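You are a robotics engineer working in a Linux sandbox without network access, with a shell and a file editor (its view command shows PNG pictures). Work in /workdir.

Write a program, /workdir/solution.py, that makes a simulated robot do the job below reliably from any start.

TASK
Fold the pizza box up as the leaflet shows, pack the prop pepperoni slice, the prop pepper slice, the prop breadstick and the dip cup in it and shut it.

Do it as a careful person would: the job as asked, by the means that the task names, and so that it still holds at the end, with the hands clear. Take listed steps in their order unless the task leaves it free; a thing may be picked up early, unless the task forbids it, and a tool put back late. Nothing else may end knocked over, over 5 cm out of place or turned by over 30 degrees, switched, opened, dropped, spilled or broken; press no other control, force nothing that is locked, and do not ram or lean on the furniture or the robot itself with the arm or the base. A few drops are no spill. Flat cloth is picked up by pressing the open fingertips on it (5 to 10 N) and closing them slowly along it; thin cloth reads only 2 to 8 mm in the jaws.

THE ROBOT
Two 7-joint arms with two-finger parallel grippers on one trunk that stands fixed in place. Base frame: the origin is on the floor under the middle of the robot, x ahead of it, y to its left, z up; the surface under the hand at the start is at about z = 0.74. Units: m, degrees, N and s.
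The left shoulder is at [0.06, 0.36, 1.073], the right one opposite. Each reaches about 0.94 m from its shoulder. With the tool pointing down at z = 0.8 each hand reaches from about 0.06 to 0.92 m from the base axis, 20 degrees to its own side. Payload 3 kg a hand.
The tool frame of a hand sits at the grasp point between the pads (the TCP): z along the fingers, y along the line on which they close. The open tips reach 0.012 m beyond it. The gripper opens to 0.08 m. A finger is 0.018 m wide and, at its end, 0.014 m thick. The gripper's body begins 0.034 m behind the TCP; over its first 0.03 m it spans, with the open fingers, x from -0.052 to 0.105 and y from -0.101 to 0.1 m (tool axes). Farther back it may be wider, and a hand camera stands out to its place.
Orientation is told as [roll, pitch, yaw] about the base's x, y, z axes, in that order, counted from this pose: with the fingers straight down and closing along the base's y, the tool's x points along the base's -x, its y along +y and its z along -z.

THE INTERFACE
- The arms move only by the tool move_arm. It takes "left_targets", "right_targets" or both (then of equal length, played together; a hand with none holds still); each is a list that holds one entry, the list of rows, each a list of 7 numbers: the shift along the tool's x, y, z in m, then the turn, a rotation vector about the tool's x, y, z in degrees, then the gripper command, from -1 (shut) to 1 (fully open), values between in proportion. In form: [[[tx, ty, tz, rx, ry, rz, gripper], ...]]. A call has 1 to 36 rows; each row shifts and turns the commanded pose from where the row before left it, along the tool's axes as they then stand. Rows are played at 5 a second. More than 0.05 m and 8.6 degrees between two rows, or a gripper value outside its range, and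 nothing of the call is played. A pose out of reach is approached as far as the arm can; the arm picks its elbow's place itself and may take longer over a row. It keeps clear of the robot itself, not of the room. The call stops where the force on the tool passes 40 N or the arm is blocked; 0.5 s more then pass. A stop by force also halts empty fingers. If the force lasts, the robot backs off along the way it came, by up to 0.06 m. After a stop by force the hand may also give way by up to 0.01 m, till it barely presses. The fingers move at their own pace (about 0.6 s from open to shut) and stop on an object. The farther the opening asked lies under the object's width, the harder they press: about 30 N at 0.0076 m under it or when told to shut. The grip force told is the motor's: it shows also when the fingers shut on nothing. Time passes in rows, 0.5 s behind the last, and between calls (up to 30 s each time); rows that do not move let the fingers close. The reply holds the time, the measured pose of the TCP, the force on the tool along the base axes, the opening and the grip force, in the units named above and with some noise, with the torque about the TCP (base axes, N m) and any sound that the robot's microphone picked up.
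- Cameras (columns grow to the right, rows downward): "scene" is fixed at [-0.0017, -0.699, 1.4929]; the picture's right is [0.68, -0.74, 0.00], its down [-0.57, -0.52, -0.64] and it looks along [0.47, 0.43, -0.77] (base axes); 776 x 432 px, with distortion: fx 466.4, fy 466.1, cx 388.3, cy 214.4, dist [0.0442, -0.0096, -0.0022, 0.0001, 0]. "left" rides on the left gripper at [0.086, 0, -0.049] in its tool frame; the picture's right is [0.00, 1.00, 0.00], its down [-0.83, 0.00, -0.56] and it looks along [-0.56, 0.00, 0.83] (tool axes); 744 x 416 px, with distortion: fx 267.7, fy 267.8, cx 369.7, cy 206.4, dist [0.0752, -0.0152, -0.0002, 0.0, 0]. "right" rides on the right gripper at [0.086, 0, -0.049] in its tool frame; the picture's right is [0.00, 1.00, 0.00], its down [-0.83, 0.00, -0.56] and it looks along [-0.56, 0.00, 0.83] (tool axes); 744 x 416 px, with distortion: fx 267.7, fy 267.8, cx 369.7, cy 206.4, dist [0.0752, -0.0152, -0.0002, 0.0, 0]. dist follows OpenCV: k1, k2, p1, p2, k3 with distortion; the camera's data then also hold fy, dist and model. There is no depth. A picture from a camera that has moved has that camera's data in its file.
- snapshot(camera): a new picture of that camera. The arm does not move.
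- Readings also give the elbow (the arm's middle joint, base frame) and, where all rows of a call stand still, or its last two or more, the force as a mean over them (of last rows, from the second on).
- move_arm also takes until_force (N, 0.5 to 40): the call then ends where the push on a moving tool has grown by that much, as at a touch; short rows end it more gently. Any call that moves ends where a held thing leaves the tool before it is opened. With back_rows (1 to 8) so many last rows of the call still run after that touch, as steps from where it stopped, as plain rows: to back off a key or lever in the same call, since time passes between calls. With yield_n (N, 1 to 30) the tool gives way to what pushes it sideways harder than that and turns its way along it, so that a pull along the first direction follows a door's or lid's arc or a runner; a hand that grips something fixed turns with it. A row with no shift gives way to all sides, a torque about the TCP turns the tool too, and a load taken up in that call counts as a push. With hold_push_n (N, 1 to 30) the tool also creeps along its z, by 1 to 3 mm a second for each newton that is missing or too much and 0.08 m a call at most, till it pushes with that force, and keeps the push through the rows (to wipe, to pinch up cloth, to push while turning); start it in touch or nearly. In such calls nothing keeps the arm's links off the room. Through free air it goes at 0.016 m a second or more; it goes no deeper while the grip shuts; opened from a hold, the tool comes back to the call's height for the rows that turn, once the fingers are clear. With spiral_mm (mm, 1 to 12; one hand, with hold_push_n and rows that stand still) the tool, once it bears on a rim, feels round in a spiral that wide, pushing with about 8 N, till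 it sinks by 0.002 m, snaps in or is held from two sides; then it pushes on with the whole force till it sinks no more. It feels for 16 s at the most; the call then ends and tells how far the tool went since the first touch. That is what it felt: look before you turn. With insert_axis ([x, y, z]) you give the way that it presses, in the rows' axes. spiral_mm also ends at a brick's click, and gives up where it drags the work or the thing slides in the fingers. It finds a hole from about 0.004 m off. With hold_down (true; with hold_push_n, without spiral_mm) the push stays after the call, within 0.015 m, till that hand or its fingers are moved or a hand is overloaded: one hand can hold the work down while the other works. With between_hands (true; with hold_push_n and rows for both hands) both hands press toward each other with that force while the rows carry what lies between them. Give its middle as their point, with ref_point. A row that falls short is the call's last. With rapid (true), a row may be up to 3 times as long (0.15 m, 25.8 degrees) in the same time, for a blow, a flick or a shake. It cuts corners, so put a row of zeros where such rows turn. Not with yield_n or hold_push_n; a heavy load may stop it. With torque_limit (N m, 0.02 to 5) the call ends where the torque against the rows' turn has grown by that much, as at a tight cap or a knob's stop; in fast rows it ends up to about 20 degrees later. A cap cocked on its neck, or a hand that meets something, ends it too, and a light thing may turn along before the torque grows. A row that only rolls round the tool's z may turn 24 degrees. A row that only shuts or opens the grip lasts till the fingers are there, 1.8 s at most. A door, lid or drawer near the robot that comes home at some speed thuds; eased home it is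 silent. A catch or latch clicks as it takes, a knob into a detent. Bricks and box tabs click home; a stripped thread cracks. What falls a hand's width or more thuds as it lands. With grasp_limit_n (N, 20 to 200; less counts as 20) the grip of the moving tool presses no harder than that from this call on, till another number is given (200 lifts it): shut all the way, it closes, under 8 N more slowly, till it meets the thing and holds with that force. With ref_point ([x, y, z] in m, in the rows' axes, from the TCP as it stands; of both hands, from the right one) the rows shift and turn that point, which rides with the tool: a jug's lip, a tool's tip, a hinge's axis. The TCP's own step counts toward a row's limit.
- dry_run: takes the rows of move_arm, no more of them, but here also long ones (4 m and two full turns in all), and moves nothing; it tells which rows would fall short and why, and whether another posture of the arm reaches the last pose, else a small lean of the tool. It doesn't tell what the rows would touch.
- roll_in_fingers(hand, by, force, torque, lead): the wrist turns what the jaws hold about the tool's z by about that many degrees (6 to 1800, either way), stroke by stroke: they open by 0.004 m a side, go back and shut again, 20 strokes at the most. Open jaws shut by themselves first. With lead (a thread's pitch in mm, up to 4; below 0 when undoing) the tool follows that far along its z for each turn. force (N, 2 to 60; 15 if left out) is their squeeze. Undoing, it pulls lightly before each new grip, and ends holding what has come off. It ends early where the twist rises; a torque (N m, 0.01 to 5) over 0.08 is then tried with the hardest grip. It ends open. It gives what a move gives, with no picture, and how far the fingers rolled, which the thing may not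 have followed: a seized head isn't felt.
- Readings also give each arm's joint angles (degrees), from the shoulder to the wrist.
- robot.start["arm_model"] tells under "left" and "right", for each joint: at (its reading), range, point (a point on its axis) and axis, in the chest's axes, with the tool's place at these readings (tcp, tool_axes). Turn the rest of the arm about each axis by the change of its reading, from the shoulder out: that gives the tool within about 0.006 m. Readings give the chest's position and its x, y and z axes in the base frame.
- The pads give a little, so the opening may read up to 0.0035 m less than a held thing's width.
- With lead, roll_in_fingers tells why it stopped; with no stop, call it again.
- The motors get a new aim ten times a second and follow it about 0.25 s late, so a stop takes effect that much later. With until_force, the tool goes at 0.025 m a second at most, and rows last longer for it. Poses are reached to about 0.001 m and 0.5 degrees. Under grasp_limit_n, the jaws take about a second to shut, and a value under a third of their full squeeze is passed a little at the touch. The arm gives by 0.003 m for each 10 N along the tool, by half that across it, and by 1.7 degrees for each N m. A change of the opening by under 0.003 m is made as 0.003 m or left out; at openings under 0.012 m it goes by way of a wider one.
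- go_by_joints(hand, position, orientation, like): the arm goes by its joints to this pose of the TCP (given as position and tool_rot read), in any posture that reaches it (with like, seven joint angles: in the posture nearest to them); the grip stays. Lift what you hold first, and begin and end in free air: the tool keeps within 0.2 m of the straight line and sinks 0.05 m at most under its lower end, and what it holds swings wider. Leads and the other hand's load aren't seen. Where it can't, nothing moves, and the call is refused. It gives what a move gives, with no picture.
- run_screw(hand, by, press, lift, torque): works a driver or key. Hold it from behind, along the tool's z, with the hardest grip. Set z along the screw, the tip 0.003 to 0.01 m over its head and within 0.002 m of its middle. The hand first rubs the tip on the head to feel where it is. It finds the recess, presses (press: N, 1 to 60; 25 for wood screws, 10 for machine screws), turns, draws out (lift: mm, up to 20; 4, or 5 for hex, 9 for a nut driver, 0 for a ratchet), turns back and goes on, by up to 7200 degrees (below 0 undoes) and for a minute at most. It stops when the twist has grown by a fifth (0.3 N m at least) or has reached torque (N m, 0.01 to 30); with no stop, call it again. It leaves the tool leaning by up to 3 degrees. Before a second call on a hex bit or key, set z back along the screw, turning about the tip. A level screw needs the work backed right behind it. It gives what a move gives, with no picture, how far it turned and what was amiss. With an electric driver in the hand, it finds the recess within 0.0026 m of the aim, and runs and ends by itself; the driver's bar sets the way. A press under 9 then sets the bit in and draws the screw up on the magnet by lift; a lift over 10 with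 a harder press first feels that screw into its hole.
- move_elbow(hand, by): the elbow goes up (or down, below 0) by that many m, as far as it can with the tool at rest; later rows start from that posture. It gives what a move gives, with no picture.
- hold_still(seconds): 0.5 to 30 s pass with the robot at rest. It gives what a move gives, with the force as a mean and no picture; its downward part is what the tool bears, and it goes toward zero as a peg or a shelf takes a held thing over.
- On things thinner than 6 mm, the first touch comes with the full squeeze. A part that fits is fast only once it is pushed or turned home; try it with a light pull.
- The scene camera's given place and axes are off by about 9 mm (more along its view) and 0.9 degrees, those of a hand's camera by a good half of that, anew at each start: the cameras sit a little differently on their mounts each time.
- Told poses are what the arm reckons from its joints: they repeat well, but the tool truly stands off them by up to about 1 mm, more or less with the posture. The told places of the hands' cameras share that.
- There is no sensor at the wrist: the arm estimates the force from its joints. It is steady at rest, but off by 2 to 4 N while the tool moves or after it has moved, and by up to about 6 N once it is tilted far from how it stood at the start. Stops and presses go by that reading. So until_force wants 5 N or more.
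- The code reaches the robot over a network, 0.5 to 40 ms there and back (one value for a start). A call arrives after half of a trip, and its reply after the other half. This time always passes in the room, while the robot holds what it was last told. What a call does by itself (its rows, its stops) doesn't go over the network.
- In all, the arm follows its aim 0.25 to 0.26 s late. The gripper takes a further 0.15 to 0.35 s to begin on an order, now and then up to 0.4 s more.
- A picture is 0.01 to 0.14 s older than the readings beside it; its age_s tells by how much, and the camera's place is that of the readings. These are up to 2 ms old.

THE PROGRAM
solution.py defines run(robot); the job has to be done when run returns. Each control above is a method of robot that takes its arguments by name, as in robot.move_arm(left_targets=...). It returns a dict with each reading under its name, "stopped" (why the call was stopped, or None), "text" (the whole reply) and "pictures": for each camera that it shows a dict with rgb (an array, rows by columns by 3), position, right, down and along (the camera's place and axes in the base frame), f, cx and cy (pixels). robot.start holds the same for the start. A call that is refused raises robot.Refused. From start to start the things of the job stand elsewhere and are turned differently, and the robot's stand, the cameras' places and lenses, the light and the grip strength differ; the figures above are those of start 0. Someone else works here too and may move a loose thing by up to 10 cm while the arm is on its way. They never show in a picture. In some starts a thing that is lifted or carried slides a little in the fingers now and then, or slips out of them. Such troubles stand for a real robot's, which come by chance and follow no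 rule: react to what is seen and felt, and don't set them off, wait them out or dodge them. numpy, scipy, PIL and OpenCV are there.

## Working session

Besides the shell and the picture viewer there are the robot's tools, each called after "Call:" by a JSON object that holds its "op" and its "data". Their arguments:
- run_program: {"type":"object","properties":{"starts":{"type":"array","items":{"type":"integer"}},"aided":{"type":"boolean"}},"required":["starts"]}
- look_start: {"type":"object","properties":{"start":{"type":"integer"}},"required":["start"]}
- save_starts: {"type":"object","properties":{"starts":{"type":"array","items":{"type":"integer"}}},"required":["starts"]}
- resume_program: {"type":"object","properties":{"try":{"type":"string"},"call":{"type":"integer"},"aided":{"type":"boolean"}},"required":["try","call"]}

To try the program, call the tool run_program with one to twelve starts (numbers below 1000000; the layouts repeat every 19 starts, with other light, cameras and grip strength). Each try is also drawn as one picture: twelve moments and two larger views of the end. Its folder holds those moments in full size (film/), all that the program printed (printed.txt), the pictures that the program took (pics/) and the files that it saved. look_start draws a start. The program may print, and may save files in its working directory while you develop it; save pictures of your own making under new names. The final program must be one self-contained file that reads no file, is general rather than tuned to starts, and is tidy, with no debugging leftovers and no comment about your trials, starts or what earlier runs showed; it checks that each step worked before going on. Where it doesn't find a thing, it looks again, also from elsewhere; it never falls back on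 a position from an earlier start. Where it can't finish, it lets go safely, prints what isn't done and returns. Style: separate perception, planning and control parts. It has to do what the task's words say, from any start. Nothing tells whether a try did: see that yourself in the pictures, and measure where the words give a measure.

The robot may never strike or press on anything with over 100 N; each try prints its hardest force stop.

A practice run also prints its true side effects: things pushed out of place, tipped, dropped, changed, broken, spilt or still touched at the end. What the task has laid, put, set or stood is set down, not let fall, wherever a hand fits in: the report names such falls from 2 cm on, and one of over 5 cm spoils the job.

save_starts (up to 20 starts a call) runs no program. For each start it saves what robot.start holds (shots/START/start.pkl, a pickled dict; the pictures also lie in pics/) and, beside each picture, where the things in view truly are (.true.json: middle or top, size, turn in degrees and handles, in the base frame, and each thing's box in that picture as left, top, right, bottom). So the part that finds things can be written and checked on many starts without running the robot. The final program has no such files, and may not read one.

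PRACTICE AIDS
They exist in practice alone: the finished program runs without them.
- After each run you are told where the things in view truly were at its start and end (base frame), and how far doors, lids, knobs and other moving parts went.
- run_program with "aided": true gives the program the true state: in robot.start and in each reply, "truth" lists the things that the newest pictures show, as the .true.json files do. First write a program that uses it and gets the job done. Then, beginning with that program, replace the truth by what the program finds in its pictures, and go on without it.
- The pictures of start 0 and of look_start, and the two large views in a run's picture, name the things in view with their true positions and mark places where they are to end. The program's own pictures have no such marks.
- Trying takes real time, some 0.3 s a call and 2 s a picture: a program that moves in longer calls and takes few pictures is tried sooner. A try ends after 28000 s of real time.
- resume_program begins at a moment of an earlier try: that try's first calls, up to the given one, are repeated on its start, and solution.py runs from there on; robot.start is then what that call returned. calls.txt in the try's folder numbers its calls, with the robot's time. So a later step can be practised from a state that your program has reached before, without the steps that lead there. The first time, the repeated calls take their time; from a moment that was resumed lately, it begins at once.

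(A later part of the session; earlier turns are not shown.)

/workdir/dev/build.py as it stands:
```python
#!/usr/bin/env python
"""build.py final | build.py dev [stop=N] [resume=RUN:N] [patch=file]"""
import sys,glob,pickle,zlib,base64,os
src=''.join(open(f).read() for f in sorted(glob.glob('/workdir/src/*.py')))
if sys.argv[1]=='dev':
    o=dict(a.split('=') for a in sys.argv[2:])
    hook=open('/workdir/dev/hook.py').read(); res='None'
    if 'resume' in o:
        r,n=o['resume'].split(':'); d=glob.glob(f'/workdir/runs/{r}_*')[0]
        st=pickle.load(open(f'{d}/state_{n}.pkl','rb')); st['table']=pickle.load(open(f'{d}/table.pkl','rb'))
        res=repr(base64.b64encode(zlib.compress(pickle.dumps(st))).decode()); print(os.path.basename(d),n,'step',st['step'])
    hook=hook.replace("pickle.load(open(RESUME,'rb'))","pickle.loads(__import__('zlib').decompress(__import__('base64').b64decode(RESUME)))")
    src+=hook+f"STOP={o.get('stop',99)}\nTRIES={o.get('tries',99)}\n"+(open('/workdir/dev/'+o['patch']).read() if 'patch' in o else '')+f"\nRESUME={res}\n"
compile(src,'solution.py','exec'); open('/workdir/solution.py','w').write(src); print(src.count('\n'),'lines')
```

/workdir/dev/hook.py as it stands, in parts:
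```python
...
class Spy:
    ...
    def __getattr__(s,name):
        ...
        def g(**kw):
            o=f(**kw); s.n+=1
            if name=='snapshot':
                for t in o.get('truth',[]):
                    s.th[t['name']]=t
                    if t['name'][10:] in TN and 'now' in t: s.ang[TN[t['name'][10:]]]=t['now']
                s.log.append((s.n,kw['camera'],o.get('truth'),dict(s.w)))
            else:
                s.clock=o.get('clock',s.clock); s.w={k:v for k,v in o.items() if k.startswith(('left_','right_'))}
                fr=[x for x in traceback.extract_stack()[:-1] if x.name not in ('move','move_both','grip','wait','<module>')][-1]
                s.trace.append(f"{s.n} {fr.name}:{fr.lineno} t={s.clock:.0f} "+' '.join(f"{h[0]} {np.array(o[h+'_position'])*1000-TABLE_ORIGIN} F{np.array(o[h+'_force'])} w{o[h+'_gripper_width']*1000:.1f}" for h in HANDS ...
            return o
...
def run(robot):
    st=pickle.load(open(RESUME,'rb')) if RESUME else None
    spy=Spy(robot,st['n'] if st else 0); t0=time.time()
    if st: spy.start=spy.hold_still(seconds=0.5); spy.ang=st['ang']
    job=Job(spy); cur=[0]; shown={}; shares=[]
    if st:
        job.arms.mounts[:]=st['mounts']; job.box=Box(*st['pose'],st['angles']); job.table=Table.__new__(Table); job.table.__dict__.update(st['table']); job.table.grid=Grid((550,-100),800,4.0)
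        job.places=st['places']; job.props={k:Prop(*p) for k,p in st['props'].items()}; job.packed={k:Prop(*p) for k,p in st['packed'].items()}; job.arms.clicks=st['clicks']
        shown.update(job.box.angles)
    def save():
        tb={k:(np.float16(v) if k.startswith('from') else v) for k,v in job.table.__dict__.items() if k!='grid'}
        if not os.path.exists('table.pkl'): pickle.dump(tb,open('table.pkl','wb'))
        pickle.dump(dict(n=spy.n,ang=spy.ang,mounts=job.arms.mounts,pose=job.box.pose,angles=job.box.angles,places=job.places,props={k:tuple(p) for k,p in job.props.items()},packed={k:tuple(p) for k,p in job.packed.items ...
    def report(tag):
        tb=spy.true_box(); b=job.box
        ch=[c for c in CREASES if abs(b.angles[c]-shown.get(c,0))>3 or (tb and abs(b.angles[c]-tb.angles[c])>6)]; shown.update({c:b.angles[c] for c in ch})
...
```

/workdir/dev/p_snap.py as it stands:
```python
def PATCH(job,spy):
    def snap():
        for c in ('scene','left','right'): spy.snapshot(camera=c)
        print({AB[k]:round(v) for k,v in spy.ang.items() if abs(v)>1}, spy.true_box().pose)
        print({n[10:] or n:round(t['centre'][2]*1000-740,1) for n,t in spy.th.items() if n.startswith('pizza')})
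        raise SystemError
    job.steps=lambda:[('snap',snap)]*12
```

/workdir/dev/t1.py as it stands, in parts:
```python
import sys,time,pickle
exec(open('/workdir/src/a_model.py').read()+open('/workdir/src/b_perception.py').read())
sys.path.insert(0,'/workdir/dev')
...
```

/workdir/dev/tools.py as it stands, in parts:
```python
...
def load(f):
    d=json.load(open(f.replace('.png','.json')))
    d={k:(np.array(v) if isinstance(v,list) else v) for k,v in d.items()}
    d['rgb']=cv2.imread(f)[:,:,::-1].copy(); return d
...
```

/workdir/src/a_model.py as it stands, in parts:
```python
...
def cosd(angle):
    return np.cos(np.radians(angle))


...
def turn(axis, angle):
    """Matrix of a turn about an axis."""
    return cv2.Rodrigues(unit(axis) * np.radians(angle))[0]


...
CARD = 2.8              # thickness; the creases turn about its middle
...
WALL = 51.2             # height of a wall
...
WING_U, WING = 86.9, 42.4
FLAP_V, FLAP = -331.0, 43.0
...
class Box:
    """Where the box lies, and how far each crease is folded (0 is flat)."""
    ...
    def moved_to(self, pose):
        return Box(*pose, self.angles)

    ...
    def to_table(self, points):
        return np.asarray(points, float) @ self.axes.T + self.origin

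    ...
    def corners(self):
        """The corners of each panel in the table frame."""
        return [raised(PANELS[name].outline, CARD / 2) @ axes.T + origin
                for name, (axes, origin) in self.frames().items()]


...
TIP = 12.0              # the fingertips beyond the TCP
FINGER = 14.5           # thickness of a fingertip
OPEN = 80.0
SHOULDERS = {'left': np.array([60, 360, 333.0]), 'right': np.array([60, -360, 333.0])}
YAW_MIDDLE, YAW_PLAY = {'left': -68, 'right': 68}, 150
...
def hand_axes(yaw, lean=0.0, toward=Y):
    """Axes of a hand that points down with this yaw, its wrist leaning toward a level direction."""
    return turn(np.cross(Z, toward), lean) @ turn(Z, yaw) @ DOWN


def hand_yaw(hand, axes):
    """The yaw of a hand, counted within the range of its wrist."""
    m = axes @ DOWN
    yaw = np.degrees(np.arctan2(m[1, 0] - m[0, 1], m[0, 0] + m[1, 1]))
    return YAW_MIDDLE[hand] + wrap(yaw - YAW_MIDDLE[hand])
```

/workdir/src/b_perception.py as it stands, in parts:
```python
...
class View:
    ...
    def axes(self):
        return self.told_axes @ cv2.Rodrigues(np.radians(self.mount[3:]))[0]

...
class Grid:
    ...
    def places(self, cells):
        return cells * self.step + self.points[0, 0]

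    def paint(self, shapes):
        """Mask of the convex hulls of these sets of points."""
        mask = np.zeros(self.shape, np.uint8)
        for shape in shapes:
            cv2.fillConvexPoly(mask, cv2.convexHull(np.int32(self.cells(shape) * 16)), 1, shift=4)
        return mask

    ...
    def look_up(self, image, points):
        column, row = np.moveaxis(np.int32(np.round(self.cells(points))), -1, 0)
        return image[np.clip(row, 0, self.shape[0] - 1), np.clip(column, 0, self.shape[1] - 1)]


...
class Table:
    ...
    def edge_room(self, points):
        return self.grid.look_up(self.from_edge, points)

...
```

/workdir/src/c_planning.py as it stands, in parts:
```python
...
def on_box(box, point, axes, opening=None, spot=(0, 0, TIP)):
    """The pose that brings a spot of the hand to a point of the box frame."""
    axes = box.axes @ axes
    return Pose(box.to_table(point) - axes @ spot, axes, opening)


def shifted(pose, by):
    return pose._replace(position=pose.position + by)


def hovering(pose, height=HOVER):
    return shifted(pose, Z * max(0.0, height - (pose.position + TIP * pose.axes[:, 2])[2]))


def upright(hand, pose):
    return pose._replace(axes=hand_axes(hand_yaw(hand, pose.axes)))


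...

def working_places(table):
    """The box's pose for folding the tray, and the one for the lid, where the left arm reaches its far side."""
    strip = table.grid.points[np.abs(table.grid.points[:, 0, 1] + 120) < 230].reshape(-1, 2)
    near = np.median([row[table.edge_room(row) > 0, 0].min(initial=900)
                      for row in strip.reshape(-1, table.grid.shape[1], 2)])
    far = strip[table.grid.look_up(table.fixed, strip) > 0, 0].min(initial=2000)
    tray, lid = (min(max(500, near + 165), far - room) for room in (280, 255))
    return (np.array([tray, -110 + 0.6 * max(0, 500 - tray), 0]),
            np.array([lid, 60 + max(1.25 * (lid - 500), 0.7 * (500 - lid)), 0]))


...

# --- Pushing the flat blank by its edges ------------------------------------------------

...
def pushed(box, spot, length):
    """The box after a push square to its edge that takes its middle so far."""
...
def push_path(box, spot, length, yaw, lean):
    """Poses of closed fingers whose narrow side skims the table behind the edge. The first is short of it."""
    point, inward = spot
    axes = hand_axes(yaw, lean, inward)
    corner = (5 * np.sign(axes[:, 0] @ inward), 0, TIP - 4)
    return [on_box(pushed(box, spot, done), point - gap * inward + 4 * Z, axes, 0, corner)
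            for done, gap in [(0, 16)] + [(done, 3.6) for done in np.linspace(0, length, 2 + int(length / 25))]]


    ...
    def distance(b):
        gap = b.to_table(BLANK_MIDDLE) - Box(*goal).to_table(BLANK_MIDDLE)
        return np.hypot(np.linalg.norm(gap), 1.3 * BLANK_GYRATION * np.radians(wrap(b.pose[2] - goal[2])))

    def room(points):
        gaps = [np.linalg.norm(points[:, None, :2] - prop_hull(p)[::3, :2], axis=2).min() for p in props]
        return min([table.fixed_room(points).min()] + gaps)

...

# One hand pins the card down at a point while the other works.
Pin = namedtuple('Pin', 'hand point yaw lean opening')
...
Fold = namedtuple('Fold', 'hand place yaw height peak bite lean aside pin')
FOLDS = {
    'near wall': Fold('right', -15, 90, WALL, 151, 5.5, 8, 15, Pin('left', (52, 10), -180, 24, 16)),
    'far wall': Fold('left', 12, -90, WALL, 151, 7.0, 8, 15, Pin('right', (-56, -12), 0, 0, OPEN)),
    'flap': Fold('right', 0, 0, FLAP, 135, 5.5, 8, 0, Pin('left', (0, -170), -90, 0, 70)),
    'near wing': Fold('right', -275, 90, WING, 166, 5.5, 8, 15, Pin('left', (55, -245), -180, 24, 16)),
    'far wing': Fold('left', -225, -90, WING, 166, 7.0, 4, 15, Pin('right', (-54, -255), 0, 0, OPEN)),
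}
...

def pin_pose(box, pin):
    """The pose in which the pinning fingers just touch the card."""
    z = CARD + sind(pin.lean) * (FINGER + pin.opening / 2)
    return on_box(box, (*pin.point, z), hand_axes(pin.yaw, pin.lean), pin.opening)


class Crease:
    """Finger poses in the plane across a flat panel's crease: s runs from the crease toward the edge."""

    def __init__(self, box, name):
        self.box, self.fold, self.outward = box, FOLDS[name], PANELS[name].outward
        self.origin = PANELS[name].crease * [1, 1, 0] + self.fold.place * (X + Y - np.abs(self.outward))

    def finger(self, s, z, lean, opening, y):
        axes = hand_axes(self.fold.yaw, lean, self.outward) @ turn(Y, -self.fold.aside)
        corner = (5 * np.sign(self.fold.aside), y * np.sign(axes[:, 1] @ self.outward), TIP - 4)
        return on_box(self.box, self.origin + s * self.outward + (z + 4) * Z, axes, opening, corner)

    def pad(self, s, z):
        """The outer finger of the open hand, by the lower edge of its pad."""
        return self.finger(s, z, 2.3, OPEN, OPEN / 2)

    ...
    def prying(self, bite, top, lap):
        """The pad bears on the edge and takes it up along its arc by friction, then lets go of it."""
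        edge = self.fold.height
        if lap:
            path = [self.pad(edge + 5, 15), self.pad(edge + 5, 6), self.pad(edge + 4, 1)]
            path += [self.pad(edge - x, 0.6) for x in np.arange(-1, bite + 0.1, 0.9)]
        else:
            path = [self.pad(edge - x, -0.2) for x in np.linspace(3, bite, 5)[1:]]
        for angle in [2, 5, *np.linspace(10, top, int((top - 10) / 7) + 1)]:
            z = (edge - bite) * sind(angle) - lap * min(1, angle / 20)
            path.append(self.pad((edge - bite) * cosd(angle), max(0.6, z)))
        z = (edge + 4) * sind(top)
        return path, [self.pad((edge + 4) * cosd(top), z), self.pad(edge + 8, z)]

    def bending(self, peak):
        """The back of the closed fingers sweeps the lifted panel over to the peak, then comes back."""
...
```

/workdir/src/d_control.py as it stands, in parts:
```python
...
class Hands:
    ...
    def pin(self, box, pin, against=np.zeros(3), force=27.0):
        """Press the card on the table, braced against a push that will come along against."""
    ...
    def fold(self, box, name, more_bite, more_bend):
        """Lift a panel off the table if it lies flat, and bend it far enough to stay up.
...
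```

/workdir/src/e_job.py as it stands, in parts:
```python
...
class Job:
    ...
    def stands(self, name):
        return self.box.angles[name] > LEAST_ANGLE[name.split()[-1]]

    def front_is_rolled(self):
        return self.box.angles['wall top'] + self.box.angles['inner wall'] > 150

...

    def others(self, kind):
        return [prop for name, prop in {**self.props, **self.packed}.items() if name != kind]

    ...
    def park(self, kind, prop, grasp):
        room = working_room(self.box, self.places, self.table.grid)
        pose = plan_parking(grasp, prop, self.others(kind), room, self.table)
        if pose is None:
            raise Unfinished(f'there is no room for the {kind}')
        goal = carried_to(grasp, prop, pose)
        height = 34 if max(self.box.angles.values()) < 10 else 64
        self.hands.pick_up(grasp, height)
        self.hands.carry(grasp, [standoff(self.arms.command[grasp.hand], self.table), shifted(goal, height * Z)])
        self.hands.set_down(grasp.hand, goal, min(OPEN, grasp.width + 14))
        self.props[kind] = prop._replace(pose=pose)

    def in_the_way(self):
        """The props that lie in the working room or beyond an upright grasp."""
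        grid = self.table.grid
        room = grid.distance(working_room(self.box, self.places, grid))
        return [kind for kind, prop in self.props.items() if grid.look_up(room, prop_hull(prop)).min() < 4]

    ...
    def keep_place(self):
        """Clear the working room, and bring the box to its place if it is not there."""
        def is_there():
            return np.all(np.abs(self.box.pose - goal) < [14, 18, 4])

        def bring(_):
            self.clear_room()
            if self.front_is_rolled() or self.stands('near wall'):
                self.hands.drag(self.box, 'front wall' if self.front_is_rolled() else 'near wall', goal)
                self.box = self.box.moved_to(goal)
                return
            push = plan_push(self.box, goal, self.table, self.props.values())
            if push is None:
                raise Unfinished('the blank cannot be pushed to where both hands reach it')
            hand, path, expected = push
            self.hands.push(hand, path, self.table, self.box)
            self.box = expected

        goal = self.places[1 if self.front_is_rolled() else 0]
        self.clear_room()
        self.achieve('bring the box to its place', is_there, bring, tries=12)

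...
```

```bash
cd /workdir && python - <<'EOF'
p='src/c_planning.py'; s=open(p).read()
s=s.replace("Fold('right', -15, 90, WALL","Fold('right', -19, 90, WALL").replace("Fold('right', -275, 90, WING, 166, 5.5, 8,","Fold('right', -279, 90, WING, 166, 5.5, 4,").replace("Fold('left', -225, -90","Fold('left', -221, -90")
old=s[s.index("def working_places(table):"):s.index("# --- Pushing the flat blank")]
new='''# The box's poses for folding the tray, for the flap and the near wing, and for all that follows.
Places = namedtuple('Places', 'tray rim lid')


def working_places(table):
    """Poses at which both arms reach the work, on the table and short of the leaflet."""
    strip = table.grid.points[np.abs(table.grid.points[:, 0, 1] + 120) < 230].reshape(-1, 2)
    near = np.median([row[table.edge_room(row) > 0, 0].min(initial=900)
                      for row in strip.reshape(-1, table.grid.shape[1], 2)])
    far = strip[table.grid.look_up(table.fixed, strip) > 0, 0].min(initial=2000)
    tray, rim, lid = min(max(500, near + 165), far - 280), min(525, far - 180), min(525, far - 260)
    return Places(np.array([tray, -110 + 0.6 * max(0, 500 - tray), 0]),
                  np.array([lid if lid > 505 else rim, 80, 0]), np.array([lid, 80, 0]))


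def working_room(box, ahead, grid):
    """Mask of the part of the table that the box and the hands will sweep at the places still ahead."""
    def area(pose, u, back, front):
        return Box(*pose).to_table([(-u, back, 0), (u, back, 0), (u, front, 0), (-u, front, 0)])

    shapes = [area(pose, *extent) for pose in ahead[-2:] for extent in ((120, -420, 130), (190, -420, -150))]
    if len(ahead) == len(Places._fields):
        shapes += [area(ahead[0], 165, -420, 175), area(ahead[0], 105, 0, 240)]
    shapes += [np.vstack(box.moved_to(box.pose + share * (ahead[0] - box.pose)).corners())
               for share in np.linspace(0, 1, 6)]
    return grid.paint(shapes)


'''
s=s.replace(old,new)
open(p,'w').write(s)
p='src/e_job.py'; s=open(p).read()
s=s.replace("room = working_room(self.box, self.places, self.table.grid)","room = working_room(self.box, self.places_ahead(), self.table.grid)")
s=s.replace("room = grid.distance(working_room(self.box, self.places, grid))","room = grid.distance(working_room(self.box, self.places_ahead(), grid))")
s=s.replace("goal = self.places[1 if self.front_is_rolled() else 0]","goal = self.places_ahead()[0]")
s=s.replace('''    def others(self, kind):''','''    def places_ahead(self):
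        return self.places[2 if self.stands('near wing') else 1 if self.front_is_rolled() else 0:]

    def others(self, kind):''')
s=s.replace('"""The props that lie in the working room or beyond an upright grasp."""','"""The props that lie in the working room."""')
open(p,'w').write(s)
p='dev/hook.py'; s=open(p).read()
s=s.replace("job.places=st['places'];","job.places=working_places(job.table);").replace("places=job.places,","")
open(p,'w').write(s)
p='dev/p_snap.py'; s=open(p).read()
s=s.replace("if n.startswith('pizza')}","if n.startswith('pizza') and 'centre' in t}")
open(p,'w').write(s)
EOF
python dev/build.py dev resume=062:117 tries=2
```

```text
062_start3 117 step 2
1802 lines
```

Call:
{"op": "resume_program", "data": {"try": "062_start3", "call": 117, "aided": true}}

```text
start 3: the program ran to its end; ended at 224 s after 46 calls; force stops 0; side effects: none; picture: runs/070_start3/film.png
truly, at the start (base frame, m): pizza box middle [0.643, -0.117, 0.741], turned 150.0 degrees; prop pepperoni slice middle [0.478, 0.217, 0.751], turned 111.0 degrees; pizza box inside top [0.643, -0.119, 0.743], turned 150.0 degrees; prop pepper slice middle [0.646, 0.308, 0.751], turned 128.0 degrees; prop breadstick middle [0.779, 0.35, 0.751], turned -109.0 degrees; dip cup middle [0.541, 0.36, 0.753], turned -30.0 degrees; pizza box right back ear middle [0.481, -0.164, 0.741], turned to 0.0 degrees (shut 90.0, open 0.0); pizza box right side middle [0.542, -0.058, 0.741], turned to 0.0 degrees (shut 90.0, open 0.0); pizza box back wall middle [0.582, -0.223, 0.741], turned to -0.0 degrees (shut 90.0, open 0.0); pizza box right lid wing middle [0.429, -0.273, 0.741], turned to 0.0 degrees (shut 90.0, open 0.0); pizza box lid middle [0.523,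 -0.324, 0.741], turned to 0.0 degrees (shut 90.0, open 0.0); pizza box right front ear middle [0.604, 0.048, 0.741], turned to -0.0 degrees (shut 90.0, open 0.0); pizza box left back ear middle [0.683, -0.281, 0.741], turned to 0.0 degrees (shut 90.0, open 0.0); pizza box left side middle [0.745, -0.176, 0.741], turned to 0.0 degrees (shut 90.0, open 0.0); pizza box front wall middle [0.705, -0.011, 0.741], turned to -0.0 degrees (shut 90.0, open 0.0); pizza box left lid wing middle [0.614, -0.381, 0.741], turned to 0.0 degrees (shut 90.0, open 0.0)
truly, at the end (base frame, m): pizza box middle [0.495, -0.115, 0.741], turned 176.0 degrees; prop pepperoni slice middle [0.41, 0.273, 0.751], turned -174.0 degrees; pizza box inside top [0.495, -0.117, 0.743], turned 176.0 degrees; prop pepper slice middle [0.646, 0.308, 0.751], turned 128.0 degrees; prop breadstick middle [0.779, 0.35, 0.751], turned -109.0 degrees; dip cup middle [0.541, 0.36, 0.753], turned -30.0 degrees; pizza box right front ear middle [0.386, 0.014, 0.742], turned to 0.0 degrees (shut 90.0, open 0.0); pizza box right lid wing middle [0.373, -0.351, 0.742], turned to 0.0 degrees (shut 90.0, open 0.0); pizza box wall top middle [0.504, 0.036, 0.742], turned to 0.0 degrees (shut 90.0, open 0.0); pizza box front wall middle [0.503, 0.007, 0.742], turned to 0.0 degrees (shut 90.0, open 0.0); pizza box lid middle [0.48, -0.354, 0.741], turned to 0.0 degrees (shut 90.0, open 0.0); pizza box inner wall middle [0.506, 0.064, 0.742], turned to -0.0 degrees (shut 90.0, open 0.0); pizza box lid flap middle [0.473, -0.466, 0.741], turned to 0.0 degrees (shut 90.0, open 0.0); pizza box right side middle [0.378, -0.108, 0.742], turned to 0.0 degrees (shut 90.0, open 0.0); pizza box right back ear middle [0.371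, -0.229, 0.742], turned to 0.0 degrees (shut 90.0, open 0.0); pizza box back wall middle [0.487, -0.237, 0.741], turned to -0.0 degrees (shut 90.0, open 0.0)
truly, parts that move: pizza box right back ear turns from 90 (shut) to 0 (open) degrees: 0 at the start, 0 to 0 on the way, 0 at the end; pizza box right side turns from 90 (shut) to 0 (open) degrees: 0 at the start, 0 to 0 on the way, 0 at the end; pizza box back wall turns from 90 (shut) to 0 (open) degrees: -0 at the start, -0 to -0 on the way, -0 at the end; pizza box right lid wing turns from 90 (shut) to 0 (open) degrees: 0 at the start, 0 to 0 on the way, 0 at the end; pizza box lid turns from 90 (shut) to 0 (open) degrees: 0 at the start, 0 to 0 on the way, 0 at the end; pizza box right front ear turns from 90 (shut) to 0 (open) degrees: -0 at the start, -0 to -0 on the way, 0 at the end; pizza box left back ear turns from 90 (shut) to 0 (open) degrees: 0 at the start, 0 to 0 on the way, 0 at the end; pizza box left side turns from 90 (shut) to 0 (open) degrees: 0 at the start, 0 to 0 on the way, 0 at the end
  park pepperoni [411.  250.6 170.5]->[410. 272.]
#133 t171  q0.90 [ 495.  -115.4   -3.6] err[-0.   0.1 -0. ] 
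fold the near wall: a pose was out of reach
    140 pin:1223 t=184 l [ 549.3 -103.5   41.1] F[ 0.7 -0.2  1.3] w15.5 r [ 382.9 -124.7   34.9] F[ 0.6  1.3 -1.5] w80.0 J[ 48 43 -6 103 54 27 -186] [ 20 21 23 148 85 0 -131] left hand out of reach, approached as far as the arm can: row 3 (row 3: the arm would meet the other arm; short by 0.006 m and 0.0 degrees)
#147 t195  q0.96 [ 495.2 -115.3   -3.7] err[ 0.2  0.1 -0.1] 
fold the near wall: a pose was out of reach
    154 pin:1223 t=208 l [ 548.1 -103.6   51. ] F[0.6 0.8 0.7] w16.0 r [ 383.9 -124.4   34.2] F[2.5 2.3 0.3] w80.0 J[ 50 42 -8 103 54 29 -186] [ 17 21 26 147 85 0 -131] left hand out of reach, approached as far as the arm can: row 3 (row 3: the arm would meet the other arm; short by 0.019 m and 0.0 degrees)
#161 t220  q0.95 [ 495.2 -115.4   -3.6] err[ 0.2  0.  -0. ] 
STOPPED fold the side walls : could not fold the near wall
    159 go:1127 t=220 l [423.8  29.2 239.5] F[1.1 0.5 1.1] w80.0 r [ 399.1 -369.6  240.3] F[ 2.5  1.1 -0.2] w80.0 J[114 -8 -72 136 -11 46 46] [-20 -31 20 162 13 48 -8] 
clicks 0 real 87s
```

```bash
cd /workdir && cat > dev/kin.py <<'EOF'
import pickle,numpy as np,re,glob
from scipy.spatial.transform import Rotation as Rot
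S=pickle.load(open('/workdir/shots/3/start.pkl','rb')); M=S['arm_model']
def fk(h,q):
    m=M[h]; P=np.array(m['point'])*1000+[0,0,333]; A=np.array(m['axis']); R=np.eye(3); t=np.zeros(3); pts=[];ax=[]
    for p,a,d in zip(P,A,np.array(q)-m['at']):
        pw=R@p+t; aw=R@a; aw/=np.linalg.norm(aw); pts.append(pw); ax.append(aw); Q=Rot.from_rotvec(aw*np.radians(d)).as_matrix(); R=Q@R; t=Q@(t-pw)+pw
    tcp=R@(np.array(m['tcp'])*1000+[0,0,333])+t; T=R@np.array(m['tool_axes']).T
    return dict(sh=pts[0],el=pts[3],wr=pts[4],top=tcp-207*T[:,2],fl=pts[6],tcp=tcp,T=T,pts=pts,ax=ax)
def sd(a,b,c,d):
    s=np.linspace(0,1,41)[:,None]; return np.linalg.norm((a+s*(b-a))[:,None]-(c+s*(d-c))[None],axis=2).min()
SEG=[('el','wr'),('wr','top'),('wr','fl'),('wr','tcp'),('top','fl'),('fl','tcp')]
def table(l,r): return np.array([[sd(l[a],l[b],r[c],r[d]) for c,d in SEG] for a,b in SEG])
def lines(run):
    for l in open(glob.glob(f'/workdir/runs/{run}_*')[0]+'/trace.txt'):
        m=re.search(r' J\[([^\]]*)\] \[([^\]]*)\]',l)
        if m: yield int(l.split()[0]),l,fk('left',[float(x) for x in m[1].split()]),fk('right',[float(x) for x in m[2].split()])
if __name__=='__main__':
    np.set_printoptions(precision=0,suppress=True,linewidth=200)
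    for run in ('067','070'):
        for n,t,l,r in lines(run):
            if 'other arm' in t or (run=='067' and n in (134,136,137)):
                print(run,n,'BLOCK' if 'other arm' in t else 'ok'); print(' L',*[f'{k}{l[k]}' for k in ('el','wr','top','tcp')]); print(' R',*[f'{k}{r[k]}' for k in ('el','wr','top','tcp')]); print(table(l,r)[[0,1,4]][:,[0,1,4]].tolist().__repr__() if 0 else table(l,r)[[0,1,4]][:,[0,1,4]].ravel())
EOF
python dev/kin.py
```

```text
067 134 ok
 L el[314. 223. 486.] wr[488.  10. 206.] top[573. -13. 218.] tcp[575. -97.  29.]
 R el[ 198. -269.  615.] wr[ 350. -221.  256.] top[ 377. -138.  262.] tcp[ 419. -136.   60.]
[274. 193. 177. 274. 194. 177. 304. 237. 196.]
067 136 ok
 L el[314. 223. 486.] wr[488.  10. 206.] top[573. -13. 218.] tcp[575. -97.  29.]
 R el[ 177. -275.  626.] wr[ 327. -221.  267.] top[ 344. -134.  271.] tcp[ 386. -133.   68.]
[288. 212. 193. 288. 214. 193. 323. 264. 226.]
067 137 ok
 L el[314. 223. 486.] wr[488.  10. 206.] top[573. -13. 218.] tcp[575. -97.  29.]
 R el[ 218. -243.  594.] wr[ 370. -228.  232.] top[ 379. -140.  232.] tcp[ 422. -144.   30.]
[267. 188. 182. 267. 188. 182. 286. 229. 193.]
067 164 BLOCK
 L el[313. 221. 486.] wr[492.  16. 203.] top[578.  -2. 212.] tcp[581. -86.  23.]
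 R el[ 170. -247.  619.] wr[ 310. -197.  255.] top[ 376. -140.  268.] tcp[ 415. -139.   65.]
[284. 204. 185. 285. 205. 185. 332. 251. 212.]
070 140 BLOCK
 L el[251. 161. 508.] wr[470. -21. 237.] top[558. -16. 235.] tcp[ 556. -102.   46.]
 R el[ 222. -267.  601.] wr[ 311. -121.  247.] top[ 375. -181.  237.] tcp[ 390. -130.   37.]
[181. 181. 180. 187. 181. 180. 266. 237. 198.]
070 154 BLOCK
 L el[244. 159. 513.] wr[469. -24. 248.] top[557. -22. 246.] tcp[ 553. -107.   57.]
 R el[ 224. -272.  601.] wr[ 317. -116.  253.] top[ 380. -176.  241.] tcp[ 396. -120.   43.]
[171. 171. 171. 178. 172. 171. 256. 224. 186.]
```

```bash
cd /workdir && cat > dev/st.py <<'EOF'
import sys; sys.path.insert(0,'/workdir/dev')
from kin import *
exec(''.join(open(f).read() for f in sorted(glob.glob('/workdir/src/[abc]*.py'))))
np.set_printoptions(precision=0,suppress=True,linewidth=200)
def ik(h,pose,q0,path=True):
    """min-norm continuation from q0"""
    q=np.array(q0,float); rng=np.array(M[h]['range'])
    for it in range(400):
        f=fk(h,q); e=np.r_[(pose.position-f['tcp'])/1000,Rotation.from_matrix(pose.axes@f['T'].T).as_rotvec()]
        if np.abs(e).max()<2e-4: return q,True
        e*=min(1,0.02/max(np.linalg.norm(e[:3]),1e-9),0.08/max(np.linalg.norm(e[3:]),1e-9))
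        J=np.array([np.r_[np.cross(a,f['tcp']-p)/1000,a] for p,a in zip(f['pts'],f['ax'])]).T
        q=np.clip(q+np.degrees(J.T@np.linalg.solve(J@J.T+1e-4*np.eye(6),e)),rng[:,0],rng[:,1])
    return q,False
def home(h,pose):
    d=pose.position-SHOULDERS[h]; b=np.degrees(np.arctan2(d[1],d[0])); s=-1 if h=='left' else 1
    y=hand_yaw(h,pose.axes)
    q=[s*b,10,0,130,0,45,(y-b)*(-s)]
    q,ok=ik(h,upright(h,hovering(pose)),q); return ik(h,pose,q)
def gap(ql,qr):
    l,r=fk('left',ql),fk('right',qr); G=[('el','wr'),('wr','top'),('top','fl')]
    return min(sd(l[a],l[b],r[c],r[d]) for a,b in G for c,d in G)
def stance(b,name,pp):
    f=FOLDS[name]; c=Crease(b,name); e=f.height; over,away=c.bending(f.peak)
    qp,ok=home(f.pin.hand,pp); q=None; o=[]
    for p in (c.pad(e+8,20),c.pad(e-6,0),c.pad(e*.6,35),over[0],over[14],over[-1],away[-1]):
        q,k=home(f.hand,p) if q is None else ik(f.hand,p,q)
        o.append(f"{gap(*((qp,q) if f.hand=='right' else (q,qp))):.0f}"+('' if k else 'r'))
        if len(o)==4: q3=q
    return ' '.join(o)+f" pin{'' if ok else ' UNREACH'}{qp} back{q3}"
def pinp(b,pt,yaw,lu,lv): 
    return on_box(b,(*pt,4),hand_axes(yaw,np.hypot(lu,lv),np.array([lu,lv+1e-6,0])),0)
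if __name__=='__main__':
  for name,pose,pt in (('near wall',(500,-110,0),(50,10)),('near wing',(525,80,0),(50,-245))):
    b=Box(*pose)
    for aside in (0,15):
        FOLDS[name]=FOLDS[name]._replace(aside=aside)
        for lu,lv in ((0,24),(22,0),(15,10),(15,17)):
            print(name,aside,lu,lv,stance(b,name,pinp(b,pt,-180,lu,lv)))
EOF
python dev/st.py
```

```text
near wall 0 0 24 164 158 151 209 170 159 187 pin[  22.   48.   21.  107.   19.   14. -163.] back[ 69.  12. -29. 165. -19.  -2. -31.]
near wall 0 22 0 184 178 162 238 195 184 216 pin[  35.   58.    6.   75.    9.   65. -146.] back[ 69.  12. -29. 165. -19.  -2. -31.]
near wall 0 15 10 183 174 162 239 193 180 215 pin[  32.   51.   10.   90.   13.   46. -152.] back[ 69.  12. -29. 165. -19.  -2. -31.]
near wall 0 15 17 191 182 171 247 201 186 223 pin[  27.   51.   14.   94.   19.   40. -159.] back[ 69.  12. -29. 165. -19.  -2. -31.]
near wall 15 0 24 193 180 172 211 183 151 194 pin[  22.   48.   21.  107.   19.   14. -163.] back[  30.   15.   19.  148.  130.   -1. -174.]
near wall 15 22 0 215 200 190 222 194 166 207 pin[  35.   58.    6.   75.    9.   65. -146.] back[  30.   15.   19.  148.  130.   -1. -174.]
near wall 15 15 10 208 193 184 224 195 164 208 pin[  32.   51.   10.   90.   13.   46. -152.] back[  30.   15.   19.  148.  130.   -1. -174.]
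near wall 15 15 17 212 198 189 234 205 173 217 pin[  27.   51.   14.   94.   19.   40. -159.] back[  30.   15.   19.  148.  130.   -1. -174.]
near wing 0 0 24 173 159 155 207 177 166 190 pin[  30.   55.   17.   91.   15.   21. -156.] back[ 36.   9. -10. 166.  -9.   2. -54.]
near wing 0 22 0 183 176 166 226 191 190 207 pin[  39.   79.    7.   35.    8.   83. -141.] back[ 36.   9. -10. 166.  -9.   2. -54.]
near wing 0 15 10 184 175 166 229 192 182 209 pin[  36.   62.    9.   68.   11.   55. -147.] back[ 36.   9. -10. 166.  -9.   2. -54.]
near wing 0 15 17 193 179 174 238 201 186 218 pin[  32.   61.   13.   74.   15.   48. -152.] back[ 36.   9. -10. 166.  -9.   2. -54.]
near wing 15 0 24 185 172 168 226 193 153 180 pin[  30.   55.   17.   91.   15.   21. -156.] back[   3.   12.   33.  158.   87.    3. -143.]
near wing 15 22 0 203 188 182 250 212 158 183 pin[  39.   79.    7.   35.    8.   83. -141.] back[   3.   12.   33.  158.   87.    3. -143.]
near wing 15 15 10 197 183 177 253 206 160 187 pin[  36.   62.    9.   68.   11.   55. -147.] back[   3.   12.   33.  158.   87.    3. -143.]
near wing 15 15 17 203 189 183 259 211 171 198 pin[  32.   61.   13.   74.   15.   48. -152.] back[   3.   12.   33.  158.   87.    3. -143.]
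```

```bash
cd /workdir && python - <<'EOF'
p='src/c_planning.py'; s=open(p).read()
s=s.replace('''    def pad(self, s, z):
        """The outer finger of the open hand, by the lower edge of its pad."""
        return self.finger(s, z, 2.3, OPEN, OPEN / 2)''','''    def pad(self, s, z, angle=0):
        """The outer finger of the open hand, by the lower edge of its pad; it leans back as the panel rises."""
        return self.finger(s, z, 2.3 + angle / 8, OPEN, OPEN / 2)''')
s=s.replace("max(0.6, z)))","max(0.6, z), angle))")
s=s.replace("return path, [self.pad((edge + 4) * cosd(top), z), self.pad(edge + 8, z)]","return path, [self.pad((edge + 4) * cosd(top), z, top), self.pad(edge + 8, z, top)]")
open(p,'w').write(s)
p='dev/st.py'; s=open(p).read()
s=s.replace("c.pad(e*.6,35)","c.pad(e*.6,35,50)")
s=s[:s.index("if __name__")]+'''if __name__=='__main__':
  for name,poses,pt,place,leans in (('near wall',((420,-62,0),(500,-110,0),(540,-110,0)),(52,20),-30,((22,0),(16,0))),('near wing',((525,80,0),(510,80,0),(525,110,0)),(52,-235),-290,((16,0),(20,0)))):
    for pose in poses:
        b=Box(*pose); FOLDS[name]=FOLDS[name]._replace(aside=0,place=place)
        for lu,lv in leans: print(name,pose,lu,lv,stance(b,name,pinp(b,pt,-180,lu,lv)))
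  for name,poses,pt,place in (('far wall',((420,-62,0),(500,-110,0),(540,-110,0)),(-56,-20),22),('far wing',((525,80,0),(436,80,0)),(-54,-262),-216)):
    for pose in poses:
      for aside in (0,10):
        b=Box(*pose); FOLDS[name]=FOLDS[name]._replace(aside=aside,place=place)
        print(name,pose,aside,stance(b,name,pinp(b,pt,0,0,0)))
'''
open(p,'w').write(s)
EOF
python dev/st.py
```

```text
near wall (420, -62, 0) 22 0 200 192 194 259 211 197 235 pin[  35.   43.    6.  104.   12.   51. -149.] back[ 98.  11. -42. 169. -16.  -1. -18.]
near wall (420, -62, 0) 16 0 185 176 179 245 197 184 220 pin[  37.   40.    5.  109.   10.   44. -147.] back[ 98.  11. -42. 169. -16.  -1. -18.]
near wall (500, -110, 0) 22 0 198 192 193 252 209 197 230 pin[  34.   57.    6.   77.    9.   64. -147.] back[ 71.  11. -31. 167. -11.  -3. -38.]
near wall (500, -110, 0) 16 0 184 177 179 239 196 184 217 pin[  36.   53.    5.   83.    7.   56. -145.] back[ 71.  11. -31. 167. -11.  -3. -38.]
near wall (540, -110, 0) 22 0 193 187 188 243 203 193 222 pin[  33.   64.    6.   63.    8.   71. -147.] back[ 57.  13. -22. 162. -11.  -0. -42.]
near wall (540, -110, 0) 16 0 180 174 175 232 191 180 211 pin[  35.   59.    5.   72.    6.   62. -146.] back[ 57.  13. -22. 162. -11.  -0. -42.]
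near wing (525, 80, 0) 16 0 185 176 181 229 192 187 209 pin[  39.   67.    5.   57.    6.   68. -141.] back[ 37.   9. -11. 167.  -6.   1. -58.]
near wing (525, 80, 0) 20 0 194 186 191 237 202 194 218 pin[  39.   72.    6.   48.    8.   75. -142.] back[ 37.   9. -11. 167.  -6.   1. -58.]
near wing (510, 80, 0) 16 0 186 177 182 231 194 186 211 pin[  40.   64.    5.   63.    7.   65. -141.] back[ 40.   8. -14. 169.  -6.   0. -57.]
near wing (510, 80, 0) 20 0 195 186 192 239 203 194 220 pin[  39.   68.    6.   56.    8.   71. -142.] back[ 40.   8. -14. 169.  -6.   0. -57.]
near wing (525, 110, 0) 16 0 181 173 178 224 188 186 205 pin[  37.   62.    5.   67.    7.   64. -143.] back[ 40.  10. -10. 164.  -6.   3. -54.]
near wing (525, 110, 0) 20 0 190 183 187 232 197 194 214 pin[  36.   65.    6.   61.    8.   70. -144.] back[ 40.  10. -10. 164.  -6.   3. -54.]
far wall (420, -62, 0) 0 146 135 145 203 160 141 180 pin[ 42.  22.  -0. 151.  -0.   7.  42.] back[ 34.  45.   3.  93.   4.  49. -57.]
far wall (420, -62, 0) 10 152 143 152 210 165 149 186 pin[ 42.  22.  -0. 151.  -0.   7.  42.] back[ 28.  43.   8.  98.  11.  41. -64.]
far wall (500, -110, 0) 0 144 134 145 195 159 142 177 pin[ 31.  25.  -0. 145.  -0.  11.  31.] back[ 34.  64.   2.  56.   3.  66. -56.]
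far wall (500, -110, 0) 10 155 147 156 209 169 153 188 pin[ 31.  25.  -0. 145.  -0.  11.  31.] back[ 29.  60.   7.  66.   8.  55. -61.]
far wall (540, -110, 0) 0 141 131 143 188r 158 141 173 pin[ 28.  28.  -0. 138.  -0.  14.  28.] back[ 32.  71.   4.  44.   0.  72. -57.]
far wall (540, -110, 0) 10 154 145 154 202 168 152 185 pin[ 28.  28.  -0. 138.  -0.  14.  28.] back[ 29.  72.   7.  44.   7.  66. -61.]
far wing (525, 80, 0) 0 140 131 144 181r 141r 142r 160r pin[ 23.  25.  -0. 144.  -0.  11.  23.] back[ 37.  82.   2.  25.   0.  77. -52.]
far wing (525, 80, 0) 10 155 147 155 197 162 159 176 pin[ 23.  25.  -0. 144.  -0.  11.  23.] back[ 34.  68.   6.  51.   6.  58. -57.]
far wing (436, 80, 0) 0 147 137 149 194 155 150 171 pin[ 29.  19.  -0. 158.  -0.   2.  29.] back[ 41.  54.   1.  76.   2.  53. -49.]
far wing (436, 80, 0) 10 159 151 155 202 166 161 180 pin[ 29.  19.  -0. 158.  -0.   2.  29.] back[ 36.  51.   7.  83.   8.  42. -55.]
```

```bash
cd /workdir && python - <<'EOF'
p='src/c_planning.py'; s=open(p).read()
old=s[s.index("# One hand pins the card down"):s.index("class Crease")]
s=s.replace(old,'''# One hand pins the card down at a point while the other works; it may lean toward its camera.
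Pin = namedtuple('Pin', 'hand point yaw lean opening')
# A panel that is lifted off the table by its edge: where along the crease, and how far it is
# bent, since a crease keeps only about 0.6 of that. bite is the fingers' preload on the edge.
# The hand leans back from the panel, and aside to keep its wrist off the other arm.
Fold = namedtuple('Fold', 'hand place yaw height peak bite lean aside pin')
FOLDS = {
    'near wall': Fold('right', -28, 90, WALL, 151, 5.5, 8, 0, Pin('left', (52, 22), -180, 21, 70)),
    'far wall': Fold('left', 22, -90, WALL, 151, 7.0, 8, 10, Pin('right', (-56, -18), 0, 0, OPEN)),
    'flap': Fold('right', 0, 0, FLAP, 135, 5.5, 8, 0, Pin('left', (0, -170), -90, 0, 70)),
    'near wing': Fold('right', -288, 90, WING, 166, 5.5, 6, 0, Pin('left', (52, -234), -180, 19, 70)),
    'far wing': Fold('left', -218, -90, WING, 166, 7.0, 4, 10, Pin('right', (-54, -262), 0, 0, OPEN)),
}
EAR_HANDS = {'front': ('left', Pin('right', (0, -152), 0, 0, 70)), 'back': ('right', Pin('left', (0, 152), 0, 0, 70))}
EAR_PEAK = 150


def low_corner(lean, y=0.0):
    """The middle of the fingertip's rounded corner that is lowest when the hand leans toward its camera."""
    return (5 * np.sign(lean), y, TIP - CORNER)


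def pin_pose(box, pin):
    """The pose in which the pinning fingers just touch the card."""
    axes = hand_axes(pin.yaw) @ turn(Y, -pin.lean)
    return on_box(box, (*pin.point, CARD + CORNER), axes, pin.opening, low_corner(pin.lean))


''')
s=s.replace('''        corner = (5 * np.sign(self.fold.aside), y * np.sign(axes[:, 1] @ self.outward), TIP - 4)
        return on_box(self.box, self.origin + s * self.outward + (z + 4) * Z, axes, opening, corner)''','''        corner = low_corner(self.fold.aside, y * np.sign(axes[:, 1] @ self.outward))
        return on_box(self.box, self.origin + s * self.outward + (z + CORNER) * Z, axes, opening, corner)''')
s=s.replace('''    corner = (5 * np.sign(axes[:, 0] @ inward), 0, TIP - 4)
    return [on_box(pushed(box, spot, done), point - gap * inward + 4 * Z, axes, 0, corner)''','''    corner = low_corner(axes[:, 0] @ inward)
    return [on_box(pushed(box, spot, done), point - gap * inward + CORNER * Z, axes, 0, corner)''')
# move low_corner up
lc=s[s.index("def low_corner"):s.index("def pin_pose")]
s=s.replace(lc,''); s=s.replace("def shifted(pose, by):",lc+"def shifted(pose, by):")
open(p,'w').write(s)
p='src/a_model.py'; s=open(p).read()
s=s.replace("FINGER = 14.5           # thickness of a fingertip\n","FINGER = 14.5           # thickness of a fingertip\nCORNER = 4.0            # radius of its corners\n")
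open(p,'w').write(s)
p='dev/hook.py'; s=open(p).read()
s=s.replace("str(np.int32(o[h+'_joint angles']))","str(np.int32(np.round(o[h+'_joint angles'])))")
open(p,'w').write(s)
EOF
python dev/build.py dev resume=062:117 tries=2
```

```text
062_start3 117 step 2
1808 lines
```

Call:
{"op": "resume_program", "data": {"try": "062_start3", "call": 117, "aided": true}}

```text
start 3: the program ran to its end; ended at 498 s after 176 calls; force stops 1, the hardest at 40 N; side effects: pizza right back ear is still touched; picture: runs/071_start3/film.png
truly, at the start (base frame, m): pizza box middle [0.643, -0.117, 0.741], turned 150.0 degrees; prop pepperoni slice middle [0.478, 0.217, 0.751], turned 111.0 degrees; pizza box inside top [0.643, -0.119, 0.743], turned 150.0 degrees; prop pepper slice middle [0.646, 0.308, 0.751], turned 128.0 degrees; prop breadstick middle [0.779, 0.35, 0.751], turned -109.0 degrees; dip cup middle [0.541, 0.36, 0.753], turned -30.0 degrees; pizza box right back ear middle [0.481, -0.164, 0.741], turned to 0.0 degrees (shut 90.0, open 0.0); pizza box right side middle [0.542, -0.058, 0.741], turned to 0.0 degrees (shut 90.0, open 0.0); pizza box back wall middle [0.582, -0.223, 0.741], turned to -0.0 degrees (shut 90.0, open 0.0); pizza box right lid wing middle [0.429, -0.273, 0.741], turned to 0.0 degrees (shut 90.0, open 0.0); pizza box lid middle [0.523, -0.324, 0.741], turned to 0.0 degrees (shut 90.0, open 0.0); pizza box right front ear middle [0.604, 0.048, 0.741], turned to -0.0 degrees (shut 90.0, open 0.0); pizza box left back ear middle [0.683, -0.281, 0.741], turned to 0.0 degrees (shut 90.0, open 0.0); pizza box left side middle [0.745, -0.176, 0.741], turned to 0.0 degrees (shut 90.0, open 0.0); pizza box front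 wall middle [0.705, -0.011, 0.741], turned to -0.0 degrees (shut 90.0, open 0.0); pizza box left lid wing middle [0.614, -0.381, 0.741], turned to 0.0 degrees (shut 90.0, open 0.0)
truly, at the end (base frame, m): pizza box middle [0.511, -0.092, 0.741], turned 179.0 degrees; prop pepperoni slice middle [0.41, 0.273, 0.751], turned -174.0 degrees; pizza box inside top [0.511, -0.093, 0.743], turned 179.0 degrees; prop pepper slice middle [0.646, 0.308, 0.751], turned 128.0 degrees; prop breadstick middle [0.779, 0.35, 0.751], turned -109.0 degrees; dip cup middle [0.541, 0.36, 0.753], turned -30.0 degrees; pizza box right back ear middle [0.435, -0.203, 0.769], turned to 45.1 degrees (shut 90.0, open 0.0); pizza box back wall middle [0.509, -0.214, 0.741], turned to 0.0 degrees (shut 90.0, open 0.0); pizza box right lid wing middle [0.399, -0.332, 0.742], turned to 0.1 degrees (shut 90.0, open 0.0); pizza box lid middle [0.506, -0.331, 0.741], turned to -0.0 degrees (shut 90.0, open 0.0); pizza box left back ear middle [0.578, -0.187, 0.772], turned to 88.9 degrees (shut 90.0, open 0.0); pizza box right side middle [0.417, -0.09, 0.767], turned to 83.9 degrees (shut 90.0, open 0.0); pizza box right front ear middle [0.448, 0.004, 0.77], turned to 88.6 degrees (shut 90.0, open 0.0); pizza box left front ear middle [0.581, 0.001, 0.772], turned to 87.8 degrees (shut 90.0, open 0.0); pizza box front wall middle [0.514, 0.031, 0.742], turned to 0.0 degrees (shut 90.0, open 0.0); pizza box wall top middle [0.515, 0.059, 0.742], turned to -0.0 degrees (shut 90.0, open 0.0)
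truly, parts that move: pizza box right back ear turns from 90 (shut) to 0 (open) degrees: 0 at the start, -23.9 to 83.6 on the way, 45.1 at the end; pizza box right side turns from 90 (shut) to 0 (open) degrees: 0 at the start, 0 to 144.8 on the way, 83.9 at the end; pizza box back wall turns from 90 (shut) to 0 (open) degrees: -0 at the start, -0.5 to 0.5 on the way, 0 at the end; pizza box right lid wing turns from 90 (shut) to 0 (open) degrees: 0 at the start, 0 to 0.1 on the way, 0.1 at the end; pizza box lid turns from 90 (shut) to 0 (open) degrees: 0 at the start, -0.2 to 0.1 on the way, -0 at the end; pizza box right front ear turns from 90 (shut) to 0 (open) degrees: -0 at the start, -24 to 149.2 on the way, 88.6 at the end; pizza box left back ear turns from 90 (shut) to 0 (open) degrees: 0 at the start, -10.1 to 149.5 on the way, 88.9 at the end; pizza box left side turns from 90 (shut) to 0 (open) degrees: 0 at the start, 0 to 139.5 on the way, 78.4 at the end
  park pepperoni [411.  250.6 170.4]->[410. 272.]
#133 t171  q0.96 [ 495.1 -115.    -3.6] err[ 0.1  0.4 -0. ] 
fold the near wall: a pose was out of reach
    151 pry:1254 t=205 l [547.9 -96.2  17. ] F[ 6.9 -1.9 21.6] w69.8 r [ 405.1 -137.2   48.3] F[-10.6  -1.6   3. ] w80.0 J[ 40 55 0 79 13 63 -151] [ 31 16 -4 154 -38 5 -21] right hand out of reach, approached as far as the arm can: row 1 (row 1: the arm would meet the other arm; short by 0.012 m and 0.0 degrees)
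#158 t216  q0.95 [ 514.1 -116.2   -2.9] err[ 0.5 -0.1 -0.1] NS=20/21
bring the box to its place: stopped in row 3 (right hand): the force on the tool passed its limit at 40 N (the readings are from after the stop); the commanded pose is now the measured one
    164 push:1196 t=226 l [403.  542.1 290.9] F[0.9 0.  1.3] w79.8 r [681.5 -55.1  12.3] F[ 1.4  0.3 -2.5] w0.0 J[ 29 -42 -53 148 -36 66 1] [ 15 52 13 89 -16 40 38] stopped in row 3 (right hand): the force on the tool passed its limit at 40 N (the readings are from after the stop); the commanded pose is now the measured one
#171 t236  q0.96 [ 514.1 -116.2   -2.9] err[ 0.5 -0.  -0.1] 
#185 t255  q0.95 [ 501.8 -115.5   -0.8] err[ 0.2  0.1 -0. ] 
#204 t299  q0.84 [ 501.8 -115.3   -0.7] err[ 0.4  0.  -0.1] NS=85/86 NBE=0/-10 NFE=0/-10
#230 t358  q0.81 [ 501.4 -115.    -0.1] err[ 0.5 -0.3 -0.1] NBE=0/-10 NFE=0/-10 FS=18/1
#247 t396  q0.83 [ 501.8 -114.7   -0.1] err[ 2.8 -0.3 -0.5] NBE=0/-10 NFE=0/-10 FS=83/18
#271 t451  q0.86 [ 501.9 -114.9   -0.1] err[ 0.5 -0.1 -0.1] NS=81/82 NBE=0/-10 NFE=89/89 FS=78/83 FFE=88/88
fold the back ears: a pose was out of reach
    286 fold_ears:1290 t=489 l [501.3  36.8  15. ] F[-0.4 -0.6 23.7] w70.1 r [ 449.6 -231.2   23.1] F[ 1.8  0.3 -0.9] w0.0 J[ -1 41 33 122 -47 30 68] [-150 -37 151 131 -108 -32 118] right hand out of reach, approached as far as the arm can: row 6 (row 6: joint 6, 7 at its end (1 is at the shoulder); short by 0.007 m and 2.0 degrees)
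STOPPED fold the ears : a pose was out of reach
    290 go:1131 t=494 l [499.8  38.  141.6] F[ 0.1 -0.5  0.9] w70.1 r [ 445.9 -236.4   47.1] F[ 2.1 -0.2 -0.8] w0.0 J[-14 26 50 127 -31 40 57] [-148 -33 148 134 -109 -33 118] right hand out of reach, approached as far as the arm can: row 1 (row 1: joint 6, 7 at its end (1 is at the shoulder); short by 0.025 m and 1.0 degrees)
clicks 0 real 441s
```

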